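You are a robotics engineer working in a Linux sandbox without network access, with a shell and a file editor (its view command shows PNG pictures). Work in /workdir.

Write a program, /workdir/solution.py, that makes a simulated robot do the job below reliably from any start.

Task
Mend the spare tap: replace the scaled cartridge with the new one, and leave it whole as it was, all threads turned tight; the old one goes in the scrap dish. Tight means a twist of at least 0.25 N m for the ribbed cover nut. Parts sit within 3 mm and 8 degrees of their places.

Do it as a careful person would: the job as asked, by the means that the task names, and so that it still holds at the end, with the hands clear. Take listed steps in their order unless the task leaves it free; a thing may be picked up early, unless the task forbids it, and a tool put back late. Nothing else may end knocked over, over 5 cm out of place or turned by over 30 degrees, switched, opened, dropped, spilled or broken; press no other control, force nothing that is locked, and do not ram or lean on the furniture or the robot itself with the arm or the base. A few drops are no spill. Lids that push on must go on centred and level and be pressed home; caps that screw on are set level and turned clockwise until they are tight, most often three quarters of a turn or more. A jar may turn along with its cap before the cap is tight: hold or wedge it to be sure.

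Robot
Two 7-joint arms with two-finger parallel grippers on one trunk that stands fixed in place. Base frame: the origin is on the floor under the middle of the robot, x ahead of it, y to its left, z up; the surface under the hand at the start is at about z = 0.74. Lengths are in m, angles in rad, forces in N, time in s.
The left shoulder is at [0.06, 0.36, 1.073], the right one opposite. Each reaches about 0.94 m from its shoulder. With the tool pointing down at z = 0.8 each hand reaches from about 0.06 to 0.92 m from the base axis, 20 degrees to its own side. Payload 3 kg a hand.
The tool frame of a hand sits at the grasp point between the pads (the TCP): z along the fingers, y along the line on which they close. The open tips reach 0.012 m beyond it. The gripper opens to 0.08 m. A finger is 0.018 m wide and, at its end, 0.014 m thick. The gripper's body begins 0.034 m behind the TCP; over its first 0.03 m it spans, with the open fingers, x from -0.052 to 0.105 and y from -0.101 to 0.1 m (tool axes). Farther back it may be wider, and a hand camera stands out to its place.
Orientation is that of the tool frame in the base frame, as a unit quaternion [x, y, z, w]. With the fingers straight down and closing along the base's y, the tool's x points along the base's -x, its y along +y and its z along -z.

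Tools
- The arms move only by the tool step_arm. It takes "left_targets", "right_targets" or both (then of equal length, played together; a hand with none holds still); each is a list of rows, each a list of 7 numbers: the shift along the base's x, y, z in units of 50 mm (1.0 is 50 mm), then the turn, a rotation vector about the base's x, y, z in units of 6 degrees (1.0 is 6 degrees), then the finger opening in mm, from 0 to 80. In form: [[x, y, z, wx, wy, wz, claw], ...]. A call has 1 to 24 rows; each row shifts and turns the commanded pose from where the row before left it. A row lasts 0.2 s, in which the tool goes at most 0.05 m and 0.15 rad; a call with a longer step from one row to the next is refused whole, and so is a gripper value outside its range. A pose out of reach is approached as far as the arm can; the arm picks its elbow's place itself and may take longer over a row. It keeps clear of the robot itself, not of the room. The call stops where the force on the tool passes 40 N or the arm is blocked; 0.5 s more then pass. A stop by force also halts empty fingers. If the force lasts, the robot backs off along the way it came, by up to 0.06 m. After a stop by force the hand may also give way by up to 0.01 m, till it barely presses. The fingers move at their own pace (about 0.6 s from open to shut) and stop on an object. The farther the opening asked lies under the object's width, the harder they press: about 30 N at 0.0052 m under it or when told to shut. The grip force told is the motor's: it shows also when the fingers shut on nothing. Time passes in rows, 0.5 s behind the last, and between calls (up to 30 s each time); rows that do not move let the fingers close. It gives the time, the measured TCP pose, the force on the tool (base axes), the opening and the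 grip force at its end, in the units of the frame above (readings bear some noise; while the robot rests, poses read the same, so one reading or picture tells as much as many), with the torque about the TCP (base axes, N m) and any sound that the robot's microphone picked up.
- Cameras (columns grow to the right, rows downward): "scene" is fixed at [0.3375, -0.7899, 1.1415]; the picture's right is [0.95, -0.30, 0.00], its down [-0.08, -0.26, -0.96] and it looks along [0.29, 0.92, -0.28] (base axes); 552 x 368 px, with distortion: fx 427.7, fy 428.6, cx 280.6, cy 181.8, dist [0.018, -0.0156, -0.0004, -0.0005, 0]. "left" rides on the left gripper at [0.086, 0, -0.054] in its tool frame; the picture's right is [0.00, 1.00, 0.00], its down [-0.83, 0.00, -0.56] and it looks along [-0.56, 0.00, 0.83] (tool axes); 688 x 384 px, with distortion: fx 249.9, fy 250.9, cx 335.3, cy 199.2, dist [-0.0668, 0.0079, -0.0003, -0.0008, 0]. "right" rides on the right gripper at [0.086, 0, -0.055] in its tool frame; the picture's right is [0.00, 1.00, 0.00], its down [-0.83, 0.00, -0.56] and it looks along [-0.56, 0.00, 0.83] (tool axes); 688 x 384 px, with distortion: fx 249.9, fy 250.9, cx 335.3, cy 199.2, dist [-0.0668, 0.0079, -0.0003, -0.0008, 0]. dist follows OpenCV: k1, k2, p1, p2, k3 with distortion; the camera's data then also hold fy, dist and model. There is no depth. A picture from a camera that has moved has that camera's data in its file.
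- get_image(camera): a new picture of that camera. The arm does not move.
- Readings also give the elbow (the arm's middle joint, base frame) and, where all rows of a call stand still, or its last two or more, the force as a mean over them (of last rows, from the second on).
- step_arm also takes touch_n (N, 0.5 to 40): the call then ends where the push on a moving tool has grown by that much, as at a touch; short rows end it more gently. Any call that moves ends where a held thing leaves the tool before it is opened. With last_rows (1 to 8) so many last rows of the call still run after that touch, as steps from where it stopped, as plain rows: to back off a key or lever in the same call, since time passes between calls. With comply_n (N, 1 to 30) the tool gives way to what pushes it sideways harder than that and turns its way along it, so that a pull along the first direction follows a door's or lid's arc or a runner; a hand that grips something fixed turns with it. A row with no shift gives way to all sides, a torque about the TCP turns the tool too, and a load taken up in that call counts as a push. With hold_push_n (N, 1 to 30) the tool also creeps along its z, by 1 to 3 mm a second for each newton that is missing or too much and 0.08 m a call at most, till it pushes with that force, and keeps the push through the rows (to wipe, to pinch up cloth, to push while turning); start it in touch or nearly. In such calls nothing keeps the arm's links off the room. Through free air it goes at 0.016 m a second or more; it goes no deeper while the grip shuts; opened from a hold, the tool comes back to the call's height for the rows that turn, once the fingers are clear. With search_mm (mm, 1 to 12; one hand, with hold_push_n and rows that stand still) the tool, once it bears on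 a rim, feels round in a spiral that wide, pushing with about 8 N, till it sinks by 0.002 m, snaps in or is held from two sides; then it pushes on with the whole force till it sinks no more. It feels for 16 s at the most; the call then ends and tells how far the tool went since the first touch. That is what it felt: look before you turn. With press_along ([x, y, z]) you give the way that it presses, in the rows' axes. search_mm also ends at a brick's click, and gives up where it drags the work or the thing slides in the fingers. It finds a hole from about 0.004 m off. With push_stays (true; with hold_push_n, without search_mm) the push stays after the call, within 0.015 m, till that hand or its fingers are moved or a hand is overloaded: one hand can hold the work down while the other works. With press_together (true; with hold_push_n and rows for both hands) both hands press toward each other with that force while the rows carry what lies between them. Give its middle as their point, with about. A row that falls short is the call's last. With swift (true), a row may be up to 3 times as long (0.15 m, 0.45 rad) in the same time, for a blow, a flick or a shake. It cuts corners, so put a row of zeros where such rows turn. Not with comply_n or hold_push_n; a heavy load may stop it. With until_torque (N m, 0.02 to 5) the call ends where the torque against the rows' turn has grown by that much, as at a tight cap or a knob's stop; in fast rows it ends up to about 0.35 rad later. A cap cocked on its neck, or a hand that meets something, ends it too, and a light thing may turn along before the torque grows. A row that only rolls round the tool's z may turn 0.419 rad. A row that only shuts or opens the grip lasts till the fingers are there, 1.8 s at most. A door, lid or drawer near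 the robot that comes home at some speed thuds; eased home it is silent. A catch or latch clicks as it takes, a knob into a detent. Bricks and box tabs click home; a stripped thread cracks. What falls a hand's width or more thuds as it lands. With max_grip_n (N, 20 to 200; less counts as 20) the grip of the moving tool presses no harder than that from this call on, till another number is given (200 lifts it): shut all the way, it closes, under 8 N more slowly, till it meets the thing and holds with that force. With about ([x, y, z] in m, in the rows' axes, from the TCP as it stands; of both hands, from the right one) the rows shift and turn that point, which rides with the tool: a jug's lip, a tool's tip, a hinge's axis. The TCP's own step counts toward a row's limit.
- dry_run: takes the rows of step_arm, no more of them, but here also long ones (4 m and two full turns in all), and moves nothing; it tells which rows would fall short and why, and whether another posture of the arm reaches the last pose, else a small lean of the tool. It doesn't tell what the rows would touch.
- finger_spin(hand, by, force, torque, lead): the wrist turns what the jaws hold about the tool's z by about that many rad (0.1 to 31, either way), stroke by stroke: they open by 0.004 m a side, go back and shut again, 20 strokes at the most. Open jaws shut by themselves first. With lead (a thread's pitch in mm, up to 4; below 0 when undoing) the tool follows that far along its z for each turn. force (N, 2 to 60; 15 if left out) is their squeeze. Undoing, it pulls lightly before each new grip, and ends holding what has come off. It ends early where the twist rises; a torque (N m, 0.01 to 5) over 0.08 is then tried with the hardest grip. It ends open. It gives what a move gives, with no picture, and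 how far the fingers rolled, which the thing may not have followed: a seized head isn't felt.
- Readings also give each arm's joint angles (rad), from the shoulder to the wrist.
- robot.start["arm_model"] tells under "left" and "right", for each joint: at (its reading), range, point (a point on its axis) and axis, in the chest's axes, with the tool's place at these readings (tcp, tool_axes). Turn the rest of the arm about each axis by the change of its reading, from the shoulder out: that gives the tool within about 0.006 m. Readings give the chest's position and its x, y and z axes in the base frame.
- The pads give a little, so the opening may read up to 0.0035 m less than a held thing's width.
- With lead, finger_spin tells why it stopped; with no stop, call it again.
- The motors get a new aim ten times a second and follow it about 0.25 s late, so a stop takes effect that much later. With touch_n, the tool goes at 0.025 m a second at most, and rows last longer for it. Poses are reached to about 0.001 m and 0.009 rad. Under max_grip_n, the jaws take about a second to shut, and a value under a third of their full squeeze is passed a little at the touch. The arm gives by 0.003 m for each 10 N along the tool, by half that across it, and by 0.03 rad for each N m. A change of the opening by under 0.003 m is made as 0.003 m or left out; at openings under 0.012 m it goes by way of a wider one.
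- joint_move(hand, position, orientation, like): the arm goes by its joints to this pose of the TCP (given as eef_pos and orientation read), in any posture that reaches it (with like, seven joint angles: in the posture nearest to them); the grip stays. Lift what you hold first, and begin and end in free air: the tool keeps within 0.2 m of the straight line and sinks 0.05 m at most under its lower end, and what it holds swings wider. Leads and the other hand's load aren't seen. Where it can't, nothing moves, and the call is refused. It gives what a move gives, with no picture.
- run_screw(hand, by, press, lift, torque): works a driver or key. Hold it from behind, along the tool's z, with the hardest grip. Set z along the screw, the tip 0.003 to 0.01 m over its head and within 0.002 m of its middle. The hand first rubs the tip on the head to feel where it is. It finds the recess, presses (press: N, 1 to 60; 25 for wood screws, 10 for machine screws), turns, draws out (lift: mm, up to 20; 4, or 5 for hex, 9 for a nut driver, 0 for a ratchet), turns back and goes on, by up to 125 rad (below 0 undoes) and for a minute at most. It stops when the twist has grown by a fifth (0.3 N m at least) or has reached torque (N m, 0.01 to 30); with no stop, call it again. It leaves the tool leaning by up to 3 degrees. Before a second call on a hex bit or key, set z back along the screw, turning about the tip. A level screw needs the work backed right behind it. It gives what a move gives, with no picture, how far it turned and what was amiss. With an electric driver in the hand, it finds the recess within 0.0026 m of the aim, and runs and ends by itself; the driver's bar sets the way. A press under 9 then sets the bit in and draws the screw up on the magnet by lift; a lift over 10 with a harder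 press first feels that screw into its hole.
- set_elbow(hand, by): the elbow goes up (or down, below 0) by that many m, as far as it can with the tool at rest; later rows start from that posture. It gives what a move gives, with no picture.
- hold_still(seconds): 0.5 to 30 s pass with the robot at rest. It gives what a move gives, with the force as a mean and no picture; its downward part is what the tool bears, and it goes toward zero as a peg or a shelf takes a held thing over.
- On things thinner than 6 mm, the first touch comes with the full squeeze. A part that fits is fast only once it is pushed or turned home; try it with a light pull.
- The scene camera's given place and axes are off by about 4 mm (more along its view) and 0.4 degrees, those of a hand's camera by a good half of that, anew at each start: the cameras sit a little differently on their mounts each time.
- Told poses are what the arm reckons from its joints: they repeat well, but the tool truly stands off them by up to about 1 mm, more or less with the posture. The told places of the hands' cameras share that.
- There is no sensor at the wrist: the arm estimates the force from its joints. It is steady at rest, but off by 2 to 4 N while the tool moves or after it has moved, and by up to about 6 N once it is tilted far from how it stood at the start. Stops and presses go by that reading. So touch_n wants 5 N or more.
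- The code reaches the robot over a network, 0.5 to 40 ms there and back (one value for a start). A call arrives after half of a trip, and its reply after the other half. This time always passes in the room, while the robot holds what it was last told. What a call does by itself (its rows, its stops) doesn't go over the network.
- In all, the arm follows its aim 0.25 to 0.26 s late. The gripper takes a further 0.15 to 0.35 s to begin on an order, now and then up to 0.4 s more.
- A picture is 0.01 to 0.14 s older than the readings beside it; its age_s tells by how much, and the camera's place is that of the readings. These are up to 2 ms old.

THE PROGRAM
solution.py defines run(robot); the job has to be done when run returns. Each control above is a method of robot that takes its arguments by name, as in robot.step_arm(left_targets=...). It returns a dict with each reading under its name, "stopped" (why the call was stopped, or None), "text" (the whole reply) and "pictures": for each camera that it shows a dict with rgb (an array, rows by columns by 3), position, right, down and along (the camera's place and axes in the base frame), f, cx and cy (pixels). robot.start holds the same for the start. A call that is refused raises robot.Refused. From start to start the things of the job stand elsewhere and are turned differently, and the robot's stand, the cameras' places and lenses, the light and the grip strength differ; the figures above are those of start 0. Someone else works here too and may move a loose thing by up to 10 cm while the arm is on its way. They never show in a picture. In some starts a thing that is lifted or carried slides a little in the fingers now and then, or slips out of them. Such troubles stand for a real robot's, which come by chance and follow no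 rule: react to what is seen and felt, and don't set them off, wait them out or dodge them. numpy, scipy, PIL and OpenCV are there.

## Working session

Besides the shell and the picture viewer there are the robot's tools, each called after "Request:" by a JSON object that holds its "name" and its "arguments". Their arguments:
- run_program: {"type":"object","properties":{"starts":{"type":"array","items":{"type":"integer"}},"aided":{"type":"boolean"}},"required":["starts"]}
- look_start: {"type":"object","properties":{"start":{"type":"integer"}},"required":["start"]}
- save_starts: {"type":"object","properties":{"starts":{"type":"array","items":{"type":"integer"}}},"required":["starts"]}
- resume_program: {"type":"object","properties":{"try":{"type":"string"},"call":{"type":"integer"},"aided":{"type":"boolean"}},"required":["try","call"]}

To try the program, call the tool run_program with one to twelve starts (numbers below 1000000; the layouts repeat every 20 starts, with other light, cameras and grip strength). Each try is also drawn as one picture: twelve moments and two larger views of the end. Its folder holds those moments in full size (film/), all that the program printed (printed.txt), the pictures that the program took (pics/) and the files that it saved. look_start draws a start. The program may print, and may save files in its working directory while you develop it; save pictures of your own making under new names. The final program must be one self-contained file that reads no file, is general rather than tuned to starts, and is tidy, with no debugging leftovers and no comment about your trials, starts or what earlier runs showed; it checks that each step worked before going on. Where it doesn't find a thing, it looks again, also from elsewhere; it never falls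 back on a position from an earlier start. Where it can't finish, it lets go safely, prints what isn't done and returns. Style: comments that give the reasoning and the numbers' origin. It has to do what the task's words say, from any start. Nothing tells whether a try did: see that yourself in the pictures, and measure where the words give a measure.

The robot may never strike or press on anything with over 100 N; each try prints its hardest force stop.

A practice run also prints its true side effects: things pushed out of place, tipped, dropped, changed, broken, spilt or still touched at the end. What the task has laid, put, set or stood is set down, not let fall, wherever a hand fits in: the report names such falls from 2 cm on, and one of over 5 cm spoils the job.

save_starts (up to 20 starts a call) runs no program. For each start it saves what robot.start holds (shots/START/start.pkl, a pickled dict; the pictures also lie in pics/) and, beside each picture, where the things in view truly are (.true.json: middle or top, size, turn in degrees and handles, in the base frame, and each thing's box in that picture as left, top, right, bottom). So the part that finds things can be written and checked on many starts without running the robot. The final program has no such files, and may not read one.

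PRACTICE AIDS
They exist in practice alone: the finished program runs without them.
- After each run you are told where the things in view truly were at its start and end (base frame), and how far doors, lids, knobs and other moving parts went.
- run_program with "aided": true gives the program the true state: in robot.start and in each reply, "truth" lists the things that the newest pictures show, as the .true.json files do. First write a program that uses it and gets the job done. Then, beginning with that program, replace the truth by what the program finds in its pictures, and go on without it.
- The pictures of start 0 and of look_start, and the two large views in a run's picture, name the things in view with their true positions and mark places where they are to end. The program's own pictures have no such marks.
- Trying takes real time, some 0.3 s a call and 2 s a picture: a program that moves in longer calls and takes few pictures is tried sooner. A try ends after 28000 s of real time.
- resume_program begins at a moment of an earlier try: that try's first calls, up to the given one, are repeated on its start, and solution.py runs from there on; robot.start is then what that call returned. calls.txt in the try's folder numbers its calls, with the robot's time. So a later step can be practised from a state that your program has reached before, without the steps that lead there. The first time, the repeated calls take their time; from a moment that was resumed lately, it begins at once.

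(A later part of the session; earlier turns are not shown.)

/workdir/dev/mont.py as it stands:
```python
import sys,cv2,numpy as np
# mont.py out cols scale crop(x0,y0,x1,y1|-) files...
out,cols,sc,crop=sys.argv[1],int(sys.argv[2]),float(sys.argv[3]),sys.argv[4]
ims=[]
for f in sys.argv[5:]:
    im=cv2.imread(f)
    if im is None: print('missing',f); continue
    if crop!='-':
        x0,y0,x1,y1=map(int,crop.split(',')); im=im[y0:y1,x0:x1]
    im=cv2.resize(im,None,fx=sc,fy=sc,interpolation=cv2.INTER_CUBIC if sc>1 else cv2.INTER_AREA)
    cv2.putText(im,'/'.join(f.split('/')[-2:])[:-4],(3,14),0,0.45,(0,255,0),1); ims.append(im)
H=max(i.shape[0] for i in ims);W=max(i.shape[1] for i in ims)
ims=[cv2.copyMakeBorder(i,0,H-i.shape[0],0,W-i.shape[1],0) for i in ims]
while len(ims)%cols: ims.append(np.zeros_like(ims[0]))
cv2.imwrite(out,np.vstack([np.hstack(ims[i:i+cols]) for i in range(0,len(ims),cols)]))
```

Request:
{"name": "run_program", "arguments": {"starts": [34], "aided": true}}

```text
start 34: the program ran to its end; ended at 371 s after 263 calls; force stops 0; side effects: none; picture: runs/011_start34/film.png
truly, at the start (base frame, m): new cartridge middle [0.334, -0.126, 0.774], turned 129.0 degrees; ribbed cover nut middle [0.518, -0.126, 0.852], turned -90.0 degrees; tap handle middle [0.479, -0.126, 0.892], turned -90.0 degrees; scrap dish top [0.398, -0.237, 0.744], turned 101.0 degrees; filter housing middle [0.553, 0.169, 0.8], turned 90.0 degrees; swan-neck spout middle [0.35, 0.236, 0.833], turned -90.0 degrees; filter housing middle [0.503, 0.259, 0.8], turned 90.0 degrees
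truly, at the end (base frame, m): new cartridge middle [0.517, -0.125, 0.859], turned -90.0 degrees; ribbed cover nut middle [0.518, -0.126, 0.852], turned -111.0 degrees; tap handle middle [0.479, -0.126, 0.892], turned -90.0 degrees; scaled cartridge middle [0.396, -0.237, 0.778], turned -94.0 degrees; scrap dish top [0.398, -0.237, 0.744], turned 101.0 degrees; scrap dish middle [0.398, -0.237, 0.751], turned -79.0 degrees; swan-neck spout middle [0.35, 0.236, 0.833], turned -90.0 degrees; filter housing middle [0.503, 0.259, 0.8], turned 90.0 degrees; fitting stand middle [0.378, 0.284, 0.752], turned -90.0 degrees
] e=[-0.4 -0.1  0.3] ypr=[ 0.5 -0.   0.1] F=[0.5, 0.3, 1.4] T=[-0.03, -0.05, 0.16] op=0.0438 g=27.5
over    t=351 p=[ 0.5178 -0.1257  0.9167] e=[-0.2 -0.2 -0.3] ypr=[0.5 0.  0. ] F=[-0.5, 1.8, -0.9] T=[-0.03, -0.14, 0.26] op=0.0438 g=28.0
   T tap handle [0.478, -0.126, 0.92] -90.0 0 [0.898, 0.943]
in      t=352 p=[ 0.5181 -0.1256  0.9145] e=[ 0.1 -0.1  0.5] ypr=[0.5 0.  0. ] F=[0.1, 1.7, 0.7] T=[-0.06, -0.12, 0.3] op=0.0438 g=27.8
in      t=353 p=[ 0.5179 -0.1258  0.9111] e=[-0.1 -0.3  0.1] ypr=[0.5 0.  0. ] F=[0.4, 1.7, -1.2] T=[-0.09, -0.15, 0.19] op=0.0438 g=28.1
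in      t=354 p=[ 0.5178 -0.1259  0.9075] e=[-0.2 -0.4 -0.5] ypr=[0.5 0.  0. ] F=[1.3, -0.1, -2.2] T=[0.06, 0.0, 0.24] op=0.0438 g=27.3
in      t=355 p=[ 0.518  -0.1257  0.905 ] e=[ 0.  -0.2  0. ] ypr=[0.5 0.  0. ] F=[0.6, 0.8, -1.1] T=[-0.1, -0.11, 0.18] op=0.0438 g=27.8
in      t=356 p=[ 0.5176 -0.1253  0.9018] e=[-0.4  0.2 -0.2] ypr=[0.5 0.  0. ] F=[1.3, 0.1, -1.4] T=[0.02, 0.02, 0.14] op=0.0438 g=28.2
in      t=357 p=[ 0.518  -0.1253  0.8987] e=[ 0.   0.2 -0.3] ypr=[0.5 0.  0. ] F=[2.5, 0.4, 0.3] T=[-0.11, -0.07, 0.26] op=0.0438 g=28.1
in      t=358 p=[ 0.5179 -0.1255  0.8958] e=[-0.1  0.  -0.2] ypr=[0.5 0.  0. ] F=[1.2, -0.2, -0.5] T=[0.03, -0.06, 0.16] op=0.0438 g=28.2
in      t=359 p=[ 0.5179 -0.1253  0.8928] e=[-0.1  0.2 -0.2] ypr=[0.5 0.  0. ] F=[1.7, 0.0, -0.5] T=[0.02, 0.05, 0.27] op=0.0438 g=28.0
in      t=360 p=[ 0.518  -0.1254  0.8903] e=[0.  0.1 0.3] ypr=[0.5 0.  0. ] F=[0.9, -0.6, 0.5] T=[0.05, 0.08, 0.26] op=0.0438 g=27.5
in      t=361 p=[ 0.5181 -0.1254  0.8892] e=[0.1 0.1 2.2] ypr=[ 0.5 -0.   0.1] F=[0.0, 0.5, 4.1] T=[-0.17, 0.1, 0.21] op=0.0438 g=27.6
in      t=362 p=[ 0.5182 -0.1255  0.889 ] e=[0.2 0.  5. ] ypr=[ 0.5 -0.1  0.2] F=[-1.3, 0.5, 11.7] T=[-0.18, 0.16, 0.21] op=0.0438 g=28.4
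in      t=362 p=[ 0.5185 -0.1252  0.8882] e=[0.5 0.3 7.2] ypr=[ 0.5 -0.3  0.2] F=[-1.8, -1.9, 17.1] T=[-0.2, 0.1, 0.21] op=0.044 g=27.9
in      t=363 p=[ 0.5184 -0.1255  0.8851] e=[0.4 0.  7.1] ypr=[ 0.5 -0.2  0.1] F=[-0.6, -1.1, 14.1] T=[-0.19, 0.08, 0.19] op=0.0437 g=28.1
      >> heard: snap
in      t=364 p=[ 0.5189 -0.1258  0.8825] e=[ 0.9 -0.3  7.5] ypr=[ 0.5 -0.2 -0. ] F=[-0.5, -1.4, 14.0] T=[0.03, -0.09, 0.3] op=0.0439 g=28.1
   T tap handle [0.479, -0.126, 0.892] -90.0 0 [0.869, 0.915]
grip    t=366 p=[ 0.5189 -0.1258  0.8824] e=[ 0.9 -0.3  7.4] ypr=[ 0.5 -0.2 -0. ] F=[0.9, 1.1, -0.3] T=[-0.05, -0.1, 0.26] op=0.0598 g=0.0
   T tap handle [0.479, -0.126, 0.892] -90.0 0 [0.869, 0.915]
```

```bash
cd /workdir; R=$(ls -d runs/011*); sed 's/ T=\[[^,]*,[^,]*,/ Tz=[/; s/ t=[0-9]*//' $R/printed.txt | cut -c1-150 | grep -v '^m  ' | tail -n +46 | head -42; python3 dev/mont.py v/a.png 3 1 - $R/hand{0,1,2}.png
```

```text
   T scaled cartridge [0.396, -0.237, 0.793] -94.0 0 [0.758, 0.827]
set     p=[ 0.398  -0.2368  0.7953] e=[0. 0. 0.] ypr=[0.2 0.1 0.1] F=[1.4, 1.7, 1.6] Tz=[ 0.04] op=0.0227 g=28.2 stop=stopped in row 6 (
grip    p=[ 0.398  -0.2367  0.7953] e=[0.  0.1 0. ] ypr=[0.2 0.1 0.1] F=[1.5, 1.7, 1.5] Tz=[ 0.05] op=0.0448 g=0.1
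grip    p=[ 0.3326 -0.1267  0.8027] e=[-0.2  0.3 -0.3] ypr=[39.  -0.1 -0.1] F=[2.1, 0.1, -0.9] Tz=[ 0.1] op=0.0085 g=28.2
   T new cartridge [0.334, -0.126, 0.774] 129.0 0 [0.74, 0.809]
grip    p=[ 0.3326 -0.1266  0.8027] e=[-0.2  0.4 -0.3] ypr=[39.  -0.1 -0.1] F=[2.1, 0.2, -1.2] Tz=[ 0.09] op=0.0305 g=0.1
grip    p=[ 0.3324 -0.1265  0.8037] e=[-0.4  0.5  0.7] ypr=[-51.1  -0.1   0. ] F=[0.4, -0.3, 0.9] Tz=[ 0.05] op=0.0085 g=28.0
   T new cartridge [0.334, -0.126, 0.775] 129.0 0 [0.74, 0.809]
over    p=[ 0.5176 -0.1257  0.925 ] e=[-0.4 -0.2  0. ] ypr=[89.8 -0.2 -0.2] F=[0.9, 0.8, -0.8] Tz=[ 0.22] op=0.0085 g=28.1
   T new cartridge [0.516, -0.125, 0.896] -91.0 0 [0.861, 0.93]
in      p=[ 0.5183 -0.1249  0.9219] e=[0.3 0.6 0.4] ypr=[89.8 -0.1 -0.1] F=[0.4, 0.7, -1.5] Tz=[ 0.17] op=0.0085 g=28.0
in      p=[ 0.5177 -0.1251  0.9178] e=[-0.3  0.4 -0.2] ypr=[89.8 -0.2 -0.2] F=[1.1, 0.3, 0.3] Tz=[ 0.13] op=0.0085 g=27.7
in      p=[ 0.518  -0.1252  0.9151] e=[0.  0.3 0.6] ypr=[89.8 -0.2 -0.2] F=[0.7, 1.3, 0.3] Tz=[ 0.15] op=0.0085 g=27.5
in      p=[ 0.5179 -0.125   0.9111] e=[-0.1  0.5  0.1] ypr=[89.8 -0.1 -0.1] F=[0.4, 1.0, 0.3] Tz=[ 0.17] op=0.0085 g=28.3
in      p=[ 0.5177 -0.1256  0.908 ] e=[-0.3 -0.1  0.5] ypr=[89.8 -0.1 -0.1] F=[1.3, 1.3, -0.7] Tz=[ 0.24] op=0.0085 g=28.6
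in      p=[ 0.5178 -0.1257  0.905 ] e=[-0.2 -0.2  1. ] ypr=[89.8 -0.2 -0.2] F=[-0.2, 1.2, 0.8] Tz=[ 0.22] op=0.0085 g=28.2
in      p=[ 0.5179 -0.1253  0.9012] e=[-0.1  0.2  0.7] ypr=[89.8 -0.  -0.2] F=[-0.4, -0.7, 1.6] Tz=[ 0.21] op=0.0085 g=28.2
in      p=[ 0.5179 -0.1255  0.8973] e=[-0.1  0.   0.3] ypr=[89.8 -0.1 -0.1] F=[0.9, -0.8, 0.4] Tz=[ 0.18] op=0.0085 g=28.1
in      p=[ 0.5177 -0.1254  0.8948] e=[-0.3  0.1  1.3] ypr=[89.8 -0.1 -0.1] F=[0.5, -0.8, 0.0] Tz=[ 0.13] op=0.0085 g=27.9
in      p=[ 0.518  -0.1255  0.8908] e=[0.  0.  0.8] ypr=[89.8 -0.1 -0.2] F=[0.5, 0.0, 0.9] Tz=[ 0.13] op=0.0085 g=27.7
in      p=[ 0.5179 -0.1253  0.8885] e=[-0.1  0.2  2. ] ypr=[89.8 -0.1 -0.1] F=[0.4, -0.1, 3.8] Tz=[ 0.15] op=0.0085 g=27.9
in      p=[ 0.5182 -0.1253  0.8884] e=[0.2 0.2 5.4] ypr=[89.8 -0.1 -0.1] F=[-1.4, -1.3, 10.6] Tz=[ 0.15] op=0.0085 g=28.2
   T new cartridge [0.517, -0.125, 0.859] -90.0 0 [0.825, 0.894]
push    p=[ 0.5184 -0.1253  0.8883] e=[0. 0. 0.] ypr=[89.7 -0.1 -0.2] F=[-3.0, -4.5, 19.2] Tz=[ 0.12] op=0.0085 g=28.2
   T new cartridge [0.517, -0.125, 0.859] -90.0 0 [0.825, 0.894]
grip    p=[ 0.5183 -0.1254  0.8885] e=[-0.1 -0.1  0.2] ypr=[89.8 -0.1 -0.2] F=[1.9, 0.4, 0.7] Tz=[ 0.03] op=0.0305 g=0.1
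   T new cartridge [0.517, -0.125, 0.859] -90.0 0 [0.825, 0.894]
   T ribbed cover nut [0.6, 0.001, 0.754] 96.0 0 [0.74, 0.769]
grip    p=[0.5997 0.0011 0.7644] e=[-0.3  0.1  0.4] ypr=[ 0.5 -0.1  0.1] F=[1.7, 2.2, -1.5] Tz=[ -0.13] op=0.0511 g=27.8
   T ribbed cover nut [0.6, 0.001, 0.755] 96.0 0 [0.74, 0.769]
over    p=[ 0.5182 -0.1262  0.9306] e=[ 0.2 -0.7  0.6] ypr=[170.    0.    0.2] F=[-0.1, 1.0, -0.3] Tz=[ 0.07] op=0.0511 g=27.9
   T ribbed cover nut [0.518, -0.126, 0.921] -94.0 0 [0.906, 0.935]
down    p=[ 0.5181 -0.1259  0.8855] e=[ 0.1 -0.4  0.5] ypr=[170.    0.    0.3] F=[0.3, 1.5, -0.3] Tz=[ 0.19] op=0.0511 g=28.1
   T ribbed cover nut [0.518, -0.126, 0.876] -94.0 0 [0.861, 0.89]
touch   p=[ 0.5183 -0.1254  0.8679] e=[0. 0. 0.] ypr=[170.   -0.1   0.4] F=[0.1, 0.1, 1.9] Tz=[ 0.2] op=0.0511 g=27.6 stop=stopped in row 11 
   T ribbed cover nut [0.518, -0.126, 0.858] -95.0 0 [0.843, 0.872]
   T new cartridge [0.517, -0.125, 0.859] -90.0 0 [0.825, 0.894]
on      p=[ 0.5181 -0.1259  0.8671] e=[ 0.1 -0.4  0.7] ypr=[80.7  0.   0. ] F=[-1.0, 1.2, -0.3] Tz=[ 0.12] op=0.0511 g=27.3
on      p=[ 0.5179 -0.1257  0.8667] e=[-0.1 -0.2  0.8] ypr=[-9.5  0.   0. ] F=[-0.3, 1.5, 0.9] Tz=[ 0.07] op=0.0511 g=27.4
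   T ribbed cover nut [0.518, -0.126, 0.857] 86.0 0 [0.842, 0.871]
grip    p=[ 0.5179 -0.1257  0.8667] e=[-0.1 -0.2  0.8] ypr=[-9.5  0.   0. ] F=[0.0, 1.1, 1.0] Tz=[ 0.1] op=0.0661 g=0.1
grip    p=[ 0.5184 -0.1256  0.8672] e=[ 0.4 -0.1  0.3] ypr=[170.2   0.1  -0.2] F=[0.2, 0.3, 1.3] Tz=[ 0.14] op=0.0511 g=27.4
```

```bash
cd /workdir; ls; ls dev runs; cat dev/lib1.py; cat dev/e7.py; cat dev/cam.py
```

```text
dev
pics
runs
shots
solution.py
start0
v
dev:
cam.py
e1.py
e2.py
e3.py
e4.py
e5.py
e6.py
e7.py
e8.py
lib0.py
lib1.py
mont.py

runs:
002_start14
003_start14
004_start14
005_start14
006_start14
007_start14
008_start14
009_start14
010_start20
010_start21
010_start22
010_start23
010_start24
010_start25
010_start26
010_start27
010_start28
010_start29
011_start34
import numpy as np, cv2, pickle, time
from scipy.spatial.transform import Rotation as Rot
np.set_printoptions(precision=4, suppress=True, linewidth=160)
DOWN = Rot.from_quat([0,1,0,0])
def yawR(deg, tilt=0, roll=0):
    return Rot.from_euler('z',deg,degrees=True)*Rot.from_euler('y',tilt,degrees=True)*Rot.from_euler('x',roll,degrees=True)*DOWN
class B:
    def __init__(s, robot):
        s.r=robot; s.last=dict(robot.start); s.open={h:(0 if robot.start[h+'_grip_force']>5 else min(80,robot.start[h+'_opening']*1000)) for h in ('left','right')}; s.n=0
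        s.truth={}
        s.note(robot.start); s.cp={}; s.cr={}
        for h in ('left','right'): s.sync(h)
    def sync(s,h): s.cp[h]=s.pos(h); s.cr[h]=s.rot(h)
    def note(s,r):
        for k,v in r.items():
            s.last[k]=v
        t=r.get('truth')
        if t:
            if isinstance(t,dict): t=t.get('things',[])
            for x in t:
                if 'centre' in x or x['name'] not in s.truth: s.truth[x['name']]=x
        return r
    def pos(s,h): return np.array(s.last[h+'_eef_pos'])
    def rot(s,h): return Rot.from_quat(s.last[h+'_orientation'])
    def show(s,h,tag='',r=None):
        l=s.last
        e=(s.rot(h)*DOWN.inv()).as_euler('ZYX',degrees=True)
        print(f"{tag:7s} t={l['time_s']:.0f} p={s.pos(h)} e={((s.pos(h)-s.cp[h])*1000).round(1)} ypr={e.round(1)} F={l[h+'_ft_force']} T={l[h+'_torque']} op={l[h+'_opening']} g={l[h+'_grip_force']}"+(f" stop={l['stopped'][:18]}" if l.get('stopped') else ''))
        if r is not None:
            extra=[x for x in r['text'].split('\n') if not x.startswith(('left_','right_','time_s','chest','left joints','right joints','truth','stopped in row','stops so far'))]
            if extra: print('      >>',' | '.join(extra)[:700])
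    def T(s,*names):
        s.pic('scene')
        for n in names:
            for k,t in s.truth.items():
                if n in k: print('   T',k,t.get('centre'),t.get('yaw'),t.get('tilt'),t.get('foot_top_z'))
    def step(s,h,rows,**k):
        r=s.note(s.r.step_arm(**{h+'_targets':[[float(x) for x in row] for row in rows]},**k))
        for row in rows:
            s.cp[h]=s.cp[h]+np.array(row[:3])*0.05; s.cr[h]=Rot.from_rotvec(np.radians(np.array(row[3:6])*6))*s.cr[h]
        if r['stopped'] or 'hold_push_n' in k or 'comply_n' in k: s.sync(h)
        return r
    def move(s,h,p=None,R=None,op=None,v=0.04,w=0.14,tag=None,still=0,**k):
        if op is not None: s.open[h]=op
        p0=s.cp[h]; R0=s.cr[h]
        d=np.zeros(3) if p is None else np.array(p)-p0
        rv=np.zeros(3) if R is None else (R*R0.inv()).as_rotvec()
        n=max(1,int(np.ceil(max(np.linalg.norm(d)/v,np.linalg.norm(rv)/w))))
        rows=[list(d/n/0.05)+list(np.degrees(rv)/n/6)+[s.open[h]]]*n+[[0]*6+[s.open[h]]]*still
        while rows:
            r=s.step(h,rows[:24],**k); rows=rows[24:]
            if r['stopped']: break
        if tag is not None: s.show(h,tag,r)
        return r
    def rel(s,h,d,**k): return s.move(h,s.cp[h]+np.array(d),**k)
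    def grip(s,h,op,tag='grip',**k):
        s.open[h]=op; r=s.step(h,[[0]*6+[op]],**k); s.show(h,tag,r); return r
    def pic(s,c,name=None):
        r=s.note(s.r.get_image(camera=c)); p=r['pictures'][c]
        if name:
            q=dict(p); q['truth']=r.get('truth')
            for h in ('left','right'):
                q[h+'_pos']=s.pos(h); q[h+'_quat']=s.rot(h).as_quat(); q[h+'_opening']=s.last[h+'_opening']
            pickle.dump(q,open(name+'.pkl','wb')); cv2.imwrite(name+'.png',p['rgb'][:,:,::-1])
        return p
    def settle(s,h,p,R=None,tag=None,**k):
        s.move(h,p,R,**k)
        for i in range(3):
            e=np.array(p)-s.pos(h)
            if np.linalg.norm(e)<0.0005 or np.linalg.norm(e)>0.01: break
            s.step(h,[list(e/0.05)+[0,0,0,s.open[h]]])
        s.cp[h]=np.array(p,float)
        if tag: s.show(h,tag)
def run(robot):
    b=B(robot); h='right'
    x,y=b.truth['ribbed cover nut']['centre'][:2]
    b.move('left',[0.42,0.18,1.07],yawR(-90,-56)); b.move(h,[0.42,-0.05,1.0],yawR(0)); b.pic('left','hand0')
    b.move(h,[0.42,-0.05,1.0],yawR(90)); b.pic('left','hand1'); b.move(h,[0.42,-0.05,1.0],yawR(180)); b.pic('left','hand2'); b.move(h,None,yawR(90)); b.move(h,None,yawR(0))
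    b.move('left',[0.35,0.45,1.15],yawR(0))
    b.move(h,[x,y,1.0]); b.settle(h,[x,y,0.888],yawR(0),op=60,tag='hub'); b.grip(h,0); b.pic(h,'h0')
    b.move(h,[x,y,0.93],v=0.005,tag='pull'); b.T('handle')
    A=(0.45,0.0)
    b.move(h,[*A,0.93]); b.move(h,[*A,0.77]); b.T('handle'); b.move(h,[*A,0.74],v=0.004,touch_n=6,tag='set'); b.grip(h,60)
    b.move(h,[*A,0.85]); b.pic(h,'h1'); b.move(h,[*A,0.93]); b.pic(h,'h2'); b.T('handle')
    b.move(h,[x,y,0.93],op=66); b.settle(h,[x,y,0.862],yawR(0),tag='nut')
    b.grip(h,0); y=b.pos(h)[1]; b.grip(h,66)
    b.settle(h,[x,y,0.862],yawR(90),tag='nut'); b.grip(h,0); x=b.pos(h)[0]; b.grip(h,66)
    print('axis',x,y)
    z=0.862
    for i in range(7):
        b.settle(h,[x,y,z],yawR(90)); b.settle(h,[x,y,z],yawR(-10)); b.grip(h,0)
        b.move(h,[x,y,z+0.0005],yawR(80)); z+=0.001
        b.move(h,[x,y,z],yawR(170),tag='turn')
        if i>=4:
            b.move(h,[x,y,z+0.004],v=0.002,still=2,tag='try'); b.T('nut')
            if b.pos(h)[2]>z+0.0025: break
            b.move(h,[x,y,z],v=0.002)
        b.grip(h,66)
    b.move(h,[x,y,0.93],v=0.01,tag='lift'); b.pic(h,'n0'); b.T('nut')
    N=(0.60,0.0)
    b.move(h,[*N,0.93],yawR(90)); b.move(h,[*N,0.93],yawR(0)); b.move(h,[*N,0.78]); b.T('nut'); b.move(h,[*N,0.74],v=0.004,touch_n=6,tag='set'); b.grip(h,66)
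    b.move(h,[*N,0.93]); b.move(h,[x,y,0.93],op=45); b.settle(h,[x,y,0.876],tag='old'); b.grip(h,0); b.pic(h,'o0')
    b.move(h,[x,y,0.93],v=0.01); b.T('scaled')
    D=b.truth['scrap dish']['centre'][:2]
    b.move(h,[*D,0.93]); b.move(h,[*D,0.81]); b.T('scaled'); b.move(h,[*D,0.77],v=0.004,touch_n=6,tag='set'); b.grip(h,45); b.move(h,[*D,0.93])
    c=np.array([0.3328,-0.127])
    b.move(h,(c[0],c[1],0.92),yawR(39),op=30)
    b.settle(h,(c[0],c[1],0.803),tag='m')
    b.grip(h,0); b.T('new'); b.grip(h,30)
    b.settle(h,(c[0],c[1],0.803),yawR(-51),tag='m')
    b.grip(h,0); b.T('new'); b.pic(h,'g2')
    b.move(h,(c[0],c[1],0.94),tag='m'); b.pic(h,'g3')
    b.settle(h,(x,y,0.94),yawR(90)); b.settle(h,(x,y,0.925),tag='over'); b.T('new'); b.pic(h,'g4')
    for i in range(12):
        b.rel(h,[0,0,-0.0035],v=0.002,tag='in')
        if b.last['right_ft_force'][2]>10: break
    b.T('new'); b.pic(h,'g5')
    r=b.step(h,[[0]*6+[0]]*8,hold_push_n=20); b.show(h,'push',r); b.T('new')
    b.grip(h,30)
    b.move(h,(x,y,0.93),tag='m'); b.settle(h,(x,y,0.93),yawR(0),op=70,tag='m'); b.pic(h,'in0'); b.T('new','nut')
    n=b.truth['ribbed cover nut']['centre'][:2]
    b.move(h,(n[0],n[1],0.93),tag='m')
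    b.settle(h,(n[0],n[1],0.764),tag='m'); b.grip(h,0); b.T('nut'); b.pic(h,'k0')
    b.move(h,(n[0],n[1],0.93),tag='m')
    b.move(h,(x,y,0.93),yawR(90)); b.settle(h,(x,y,0.93),yawR(170),tag='over'); b.T('nut'); b.pic(h,'k1')
    b.settle(h,(x,y,0.885),v=0.005,tag='down'); b.T('nut'); b.pic(h,'k2')
    b.move(h,(x,y,0.86),v=0.002,touch_n=6,tag='touch'); b.T('nut','new'); b.pic(h,'k3')
    z=b.pos(h)[2]
    for i in range(2):
        b.move(h,[x,y,z-0.0015],yawR(80),tag='on'); z-=0.001
        b.move(h,[x,y,z-0.001],yawR(-10),tag='on'); b.T('nut')
        b.grip(h,66); b.settle(h,[x,y,z],yawR(80)); b.settle(h,[x,y,z],yawR(170)); b.grip(h,0)
    for i in range(3):
        r=b.note(robot.finger_spin(hand=h,by=16,force=20,torque=0.5,lead=2)); b.sync(h); b.show(h,'spin',r); b.T('nut')
        if b.truth['ribbed cover nut']['foot_top_z'][0]<0.838: break
    b.open[h]=70
    b.settle(h,(x,y,0.93),tag='m')
    for a in (140,70,0): b.move(h,None,yawR(a))
    b.pic(h,'k4'); b.T('handle')
    t=b.truth['tap handle']; q=np.array(t['centre'][:2])+[0.0395,0]
    b.move(h,[*q,0.93],op=60); b.settle(h,[*q,0.759],tag='hub'); b.grip(h,0); b.pic(h,'h3')
    b.move(h,[*q,0.93]); b.settle(h,[x,y,0.93]); b.settle(h,[x,y,0.917],tag='over'); b.T('handle'); b.pic(h,'h4')
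    for i in range(14):
        b.rel(h,[0,0,-0.003],v=0.002,tag='in')
        if b.last['right_ft_force'][2]>25: break
    b.T('handle'); b.grip(h,60); b.settle(h,[x,y,0.97]); b.T('handle'); b.move(h,[x-0.05,y-0.15,1.1])
import numpy as np, cv2, pickle, json
np.set_printoptions(precision=4, suppress=True, linewidth=160)
def load(f):
    if f.endswith('.pkl'): return pickle.load(open(f,'rb'))
    f=f[:-4] if f.endswith('.png') else f
    p=json.load(open(f+'.json')); p={k:(np.array(v,float) if isinstance(v,list) else v) for k,v in p.items()}
    p['rgb']=cv2.imread(f+'.png')[:,:,::-1].copy(); return p
def KM(p): return np.array([[p['f'],0,p['cx']],[0,p['fy'],p['cy']],[0,0,1.]])
def AX(p): return np.array([p['right'],p['down'],p['along']])
def ray(p,uv):
    n=cv2.undistortPointsIter(np.array(uv,float).reshape(-1,1,2),KM(p),np.array(p['dist'],float),None,None,(3,30,1e-7)).reshape(-1,2)
    d=np.c_[n,np.ones(len(n))]@AX(p); return d/np.linalg.norm(d,axis=1)[:,None]
def onz(p,uv,z):
    d=ray(p,uv); return p['position']+d*((z-p['position'][2])/d[:,2])[:,None]
def proj(p,X):
    c=(np.array(X,float).reshape(-1,3)-p['position'])@AX(p).T
    return cv2.projectPoints(c,np.zeros(3),np.zeros(3),KM(p),np.array(p['dist'],float))[0].reshape(-1,2)
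def tri(obs):
    A=np.zeros((3,3));b=np.zeros(3)
    for p,uv in obs:
        d=ray(p,uv)[0];M=np.eye(3)-np.outer(d,d);A+=M;b+=M@p['position']
    X=np.linalg.solve(A,b)
    return X,[ (proj(p,X)[0]-uv).round(1) for p,uv in obs]
def plane(p,o,u,v,ru,rv,res):
    a=np.arange(ru[0],ru[1],res);b=np.arange(rv[0],rv[1],res)
    X=np.array(o)+a[None,:,None]*np.array(u)+b[:,None,None]*np.array(v)
    m=proj(p,X).reshape(len(b),len(a),2).astype(np.float32)
    return cv2.remap(p['rgb'],m[...,0],m[...,1],cv2.INTER_CUBIC)
def side(p,axis,r=0.04,z=(0.74,0.92),res=0.0002,grid=0.005):
    d=np.array(axis[:2])-p['position'][:2];d/=np.linalg.norm(d)
    im=plane(p,[axis[0],axis[1],z[1]],[d[1],-d[0],0],[0,0,-1],(-r,r),(0,z[1]-z[0]),res)[:,:,::-1].copy()
    for k in np.arange(np.ceil(z[0]/grid)*grid,z[1],grid):
        y=int((z[1]-k)/res); cv2.line(im,(0,y),(20,y),(0,255,0),1); cv2.putText(im,'%.0f'%(k*1000),(22,y+4),0,0.35,(0,255,0),1)
    for k in np.arange(-r,r,grid):
        x=int(round((k+r)/res)); cv2.line(im,(x,0),(x,10 if abs(k)>1e-6 else 30),(0,255,0),1)
    return im
def top(p,c,z,r=0.03,res=0.0001,grid=0.005,circ=()):
    im=plane(p,[c[0],c[1],z],[0,1,0],[1,0,0],(-r,r),(-r,r),res)[:,:,::-1].copy()
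    for k in np.arange(-r,r,grid):
        x=int(round((k+r)/res)); L=10 if abs(k)>1e-6 else 30
        cv2.line(im,(x,0),(x,L),(0,255,0),1); cv2.line(im,(0,x),(L,x),(0,255,0),1)
    for q in circ: cv2.circle(im,(int(r/res),int(r/res)),int(q/res),(0,255,0),1)
    return im
```

```bash
cd /workdir; grep -n -i -A6 "spin" runs/011_start34/printed.txt | head -80; tail -5 runs/011_start34/calls.txt; ls runs/011_start34 runs/010_start20
```

```text
101:spin    t=330 p=[ 0.5182 -0.1254  0.8624] e=[0. 0. 0.] ypr=[-3.6 -0.2  0. ] F=[0.4, -0.1, 0.6] T=[-0.1, -0.03, 0.12] op=0.0653 g=0.1 stop=the twist at the w
102-      >> fingers rolled: 13.247 | strokes: 6 | stopped: the twist at the wrist rose to the torque asked for
103-   T ribbed cover nut [0.518, -0.126, 0.852] -111.0 0 [0.837, 0.866]
104-m       t=334 p=[ 0.5184 -0.1252  0.9305] e=[0.4 0.3 0.5] ypr=[-3.6 -0.2  0. ] F=[-1.3, -0.2, 0.5] T=[-0.01, -0.17, 0.03] op=0.0703 g=0.1
105-   T tap handle [0.411, -0.001, 0.763] -90.0 0 [0.74, 0.786]
106-hub     t=346 p=[ 0.4501 -0.001   0.7593] e=[-0.4  0.   0.3] ypr=[0.5 0.  0. ] F=[0.6, 0.1, 1.2] T=[0.03, -0.02, 0.22] op=0.0602 g=0.0
107-grip    t=348 p=[ 0.4501 -0.0011  0.7593] e=[-0.4 -0.1  0.3] ypr=[ 0.5 -0.   0.1] F=[0.5, 0.3, 1.4] T=[-0.03, -0.05, 0.16] op=0.0438 g=27.5
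259 368.0 s step_arm
260 368.7 s step_arm
261 369.4 s step_arm
262 369.4 s get_image
263 371.1 s step_arm
runs/010_start20:
c0.pkl
c0.png
c1.pkl
c1.png
c2.pkl
c2.png
calls.txt
d0.pkl
d0.png
d1.pkl
d1.png
d2.pkl
d2.png
d3.pkl
d3.png
d4.pkl
d4.png
d5.pkl
d5.png
d6.pkl
d6.png
d7.pkl
d7.png
film
film.png
p0.pkl
p0.png
pics
printed.txt
s0.pkl
s0.png
s1.pkl
s1.png
s2.pkl
s2.png
s3.pkl
s3.png
s4.pkl
s4.png
s5.pkl
s5.png
s6.pkl
s6.png
s7.pkl
s7.png
solution.py
truth.pkl

runs/011_start34:
calls.txt
film
film.png
g2.pkl
g2.png
g3.pkl
g3.png
g4.pkl
g4.png
g5.pkl
g5.png
h0.pkl
h0.png
h1.pkl
h1.png
h2.pkl
h2.png
h3.pkl
h3.png
h4.pkl
h4.png
hand0.pkl
hand0.png
hand1.pkl
hand1.png
hand2.pkl
hand2.png
in0.pkl
in0.png
k0.pkl
k0.png
k1.pkl
k1.png
k2.pkl
k2.png
k3.pkl
k3.png
k4.pkl
k4.png
n0.pkl
n0.png
o0.pkl
o0.png
pics
printed.txt
solution.py
```

View /workdir/v/a.png

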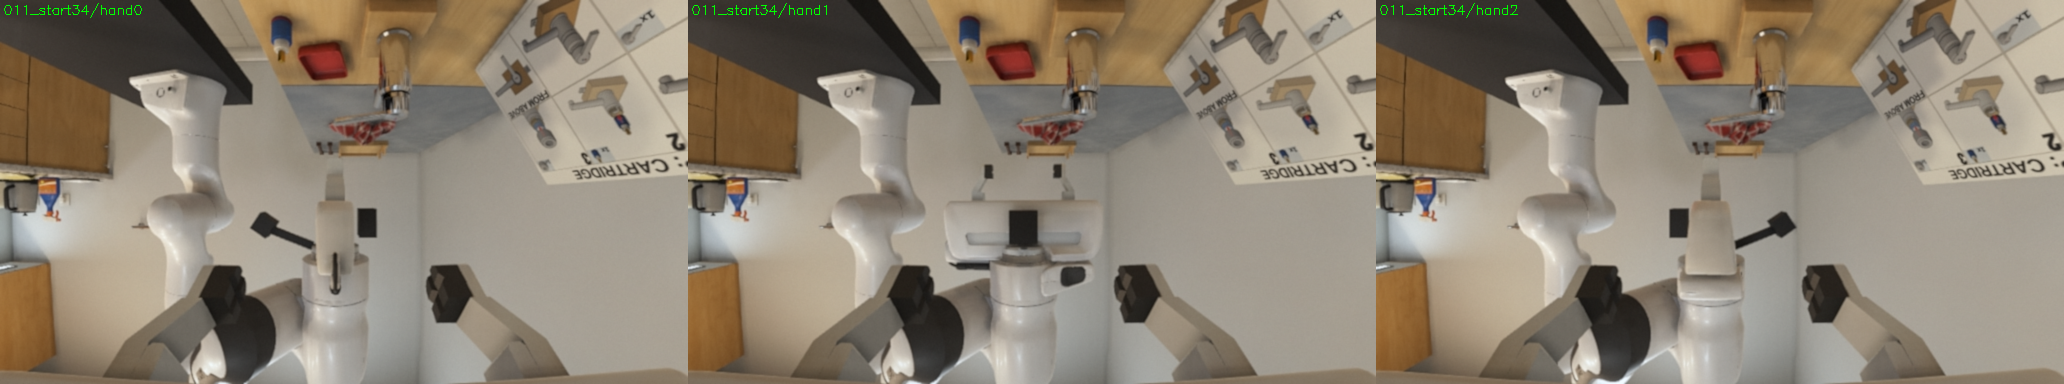

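```bash
cd /workdir; cat dev/mont.py; cat dev/e8.py; python dev/mont.py v/a.png 3 1 - runs/010_start20/s{0,1,2,3,4,5,6,7}.png runs/010_start20/d0.png runs/010_start20/c{0,1}.png runs/010_start20/p0.png
```

```text
import sys,cv2,numpy as np
# mont.py out cols scale crop(x0,y0,x1,y1|-) files...
out,cols,sc,crop=sys.argv[1],int(sys.argv[2]),float(sys.argv[3]),sys.argv[4]
ims=[]
for f in sys.argv[5:]:
    im=cv2.imread(f)
    if im is None: print('missing',f); continue
    if crop!='-':
        x0,y0,x1,y1=map(int,crop.split(',')); im=im[y0:y1,x0:x1]
    im=cv2.resize(im,None,fx=sc,fy=sc,interpolation=cv2.INTER_CUBIC if sc>1 else cv2.INTER_AREA)
    cv2.putText(im,'/'.join(f.split('/')[-2:])[:-4],(3,14),0,0.45,(0,255,0),1); ims.append(im)
H=max(i.shape[0] for i in ims);W=max(i.shape[1] for i in ims)
ims=[cv2.copyMakeBorder(i,0,H-i.shape[0],0,W-i.shape[1],0) for i in ims]
while len(ims)%cols: ims.append(np.zeros_like(ims[0]))
cv2.imwrite(out,np.vstack([np.hstack(ims[i:i+cols]) for i in range(0,len(ims),cols)]))
def camat(b,h,cam,yaw,tilt):
    R=yawR(yaw,tilt); return b.move(h,np.array(cam)-R.apply([0.086,0,-0.054]),R)
def run(robot):
    b=B(robot)
    b.move('left',[0.36,0.45,1.12]); b.move('right',[0.36,-0.45,1.12])
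    n=0
    for h,s in (('right',-1),('left',1)):
        for x,y in ((0.34,0.22),(0.34,0.02),(0.54,0.02),(0.54,0.22)):
            b.move(h,[x,s*y,1.08],yawR(0,10)); b.pic(h,'s%d'%n); n+=1
        b.move(h,[0.36,s*0.45,1.12],yawR(0))
    x,y=b.truth['ribbed cover nut']['centre'][:2]
    h,s=('right',-1) if y<0 else ('left',1)
    b.move(h,[x,y,1.08])
    for i,(yaw,tilt,d,z) in enumerate(((0,0,0,0.99),(0,20,0.03,0.96),(0,-15,0.0,0.95),(-45*s,0,0,0.94),(-90*s,15,0.02,0.96),(-90*s,0,0,0.99),(-135*s,0,0,0.94),(-170*s,10,0.02,0.96))):
        b.move(h,[x+d*np.cos(np.radians(yaw)),y+d*np.sin(np.radians(yaw)),z],yawR(yaw,tilt)); b.pic(h,'d%d'%i)
    b.move(h,[x,y,1.0],yawR(-90*s)); b.move(h,[x,y,1.0],yawR(0))
    c=b.truth['new cartridge']['centre']
    b.move(h,[c[0],c[1],1.0]); b.pic(h,'c0')
    camat(b,h,[c[0]-0.02,c[1],1.0],0,20); b.pic(h,'c1')
    if np.hypot(c[0]-x+0.05,c[1]-y)>0.16:
        camat(b,h,[c[0]-0.01,c[1],0.95],0,20); b.pic(h,'c2')
    b.move(h,[c[0],c[1],1.05],yawR(0))
    c=b.truth['scrap dish'].get('centre') or b.truth['scrap dish']['top']
    b.move(h,[c[0],c[1],1.0]); b.pic(h,'p0')
    pickle.dump(b.truth,open('truth.pkl','wb'))
```

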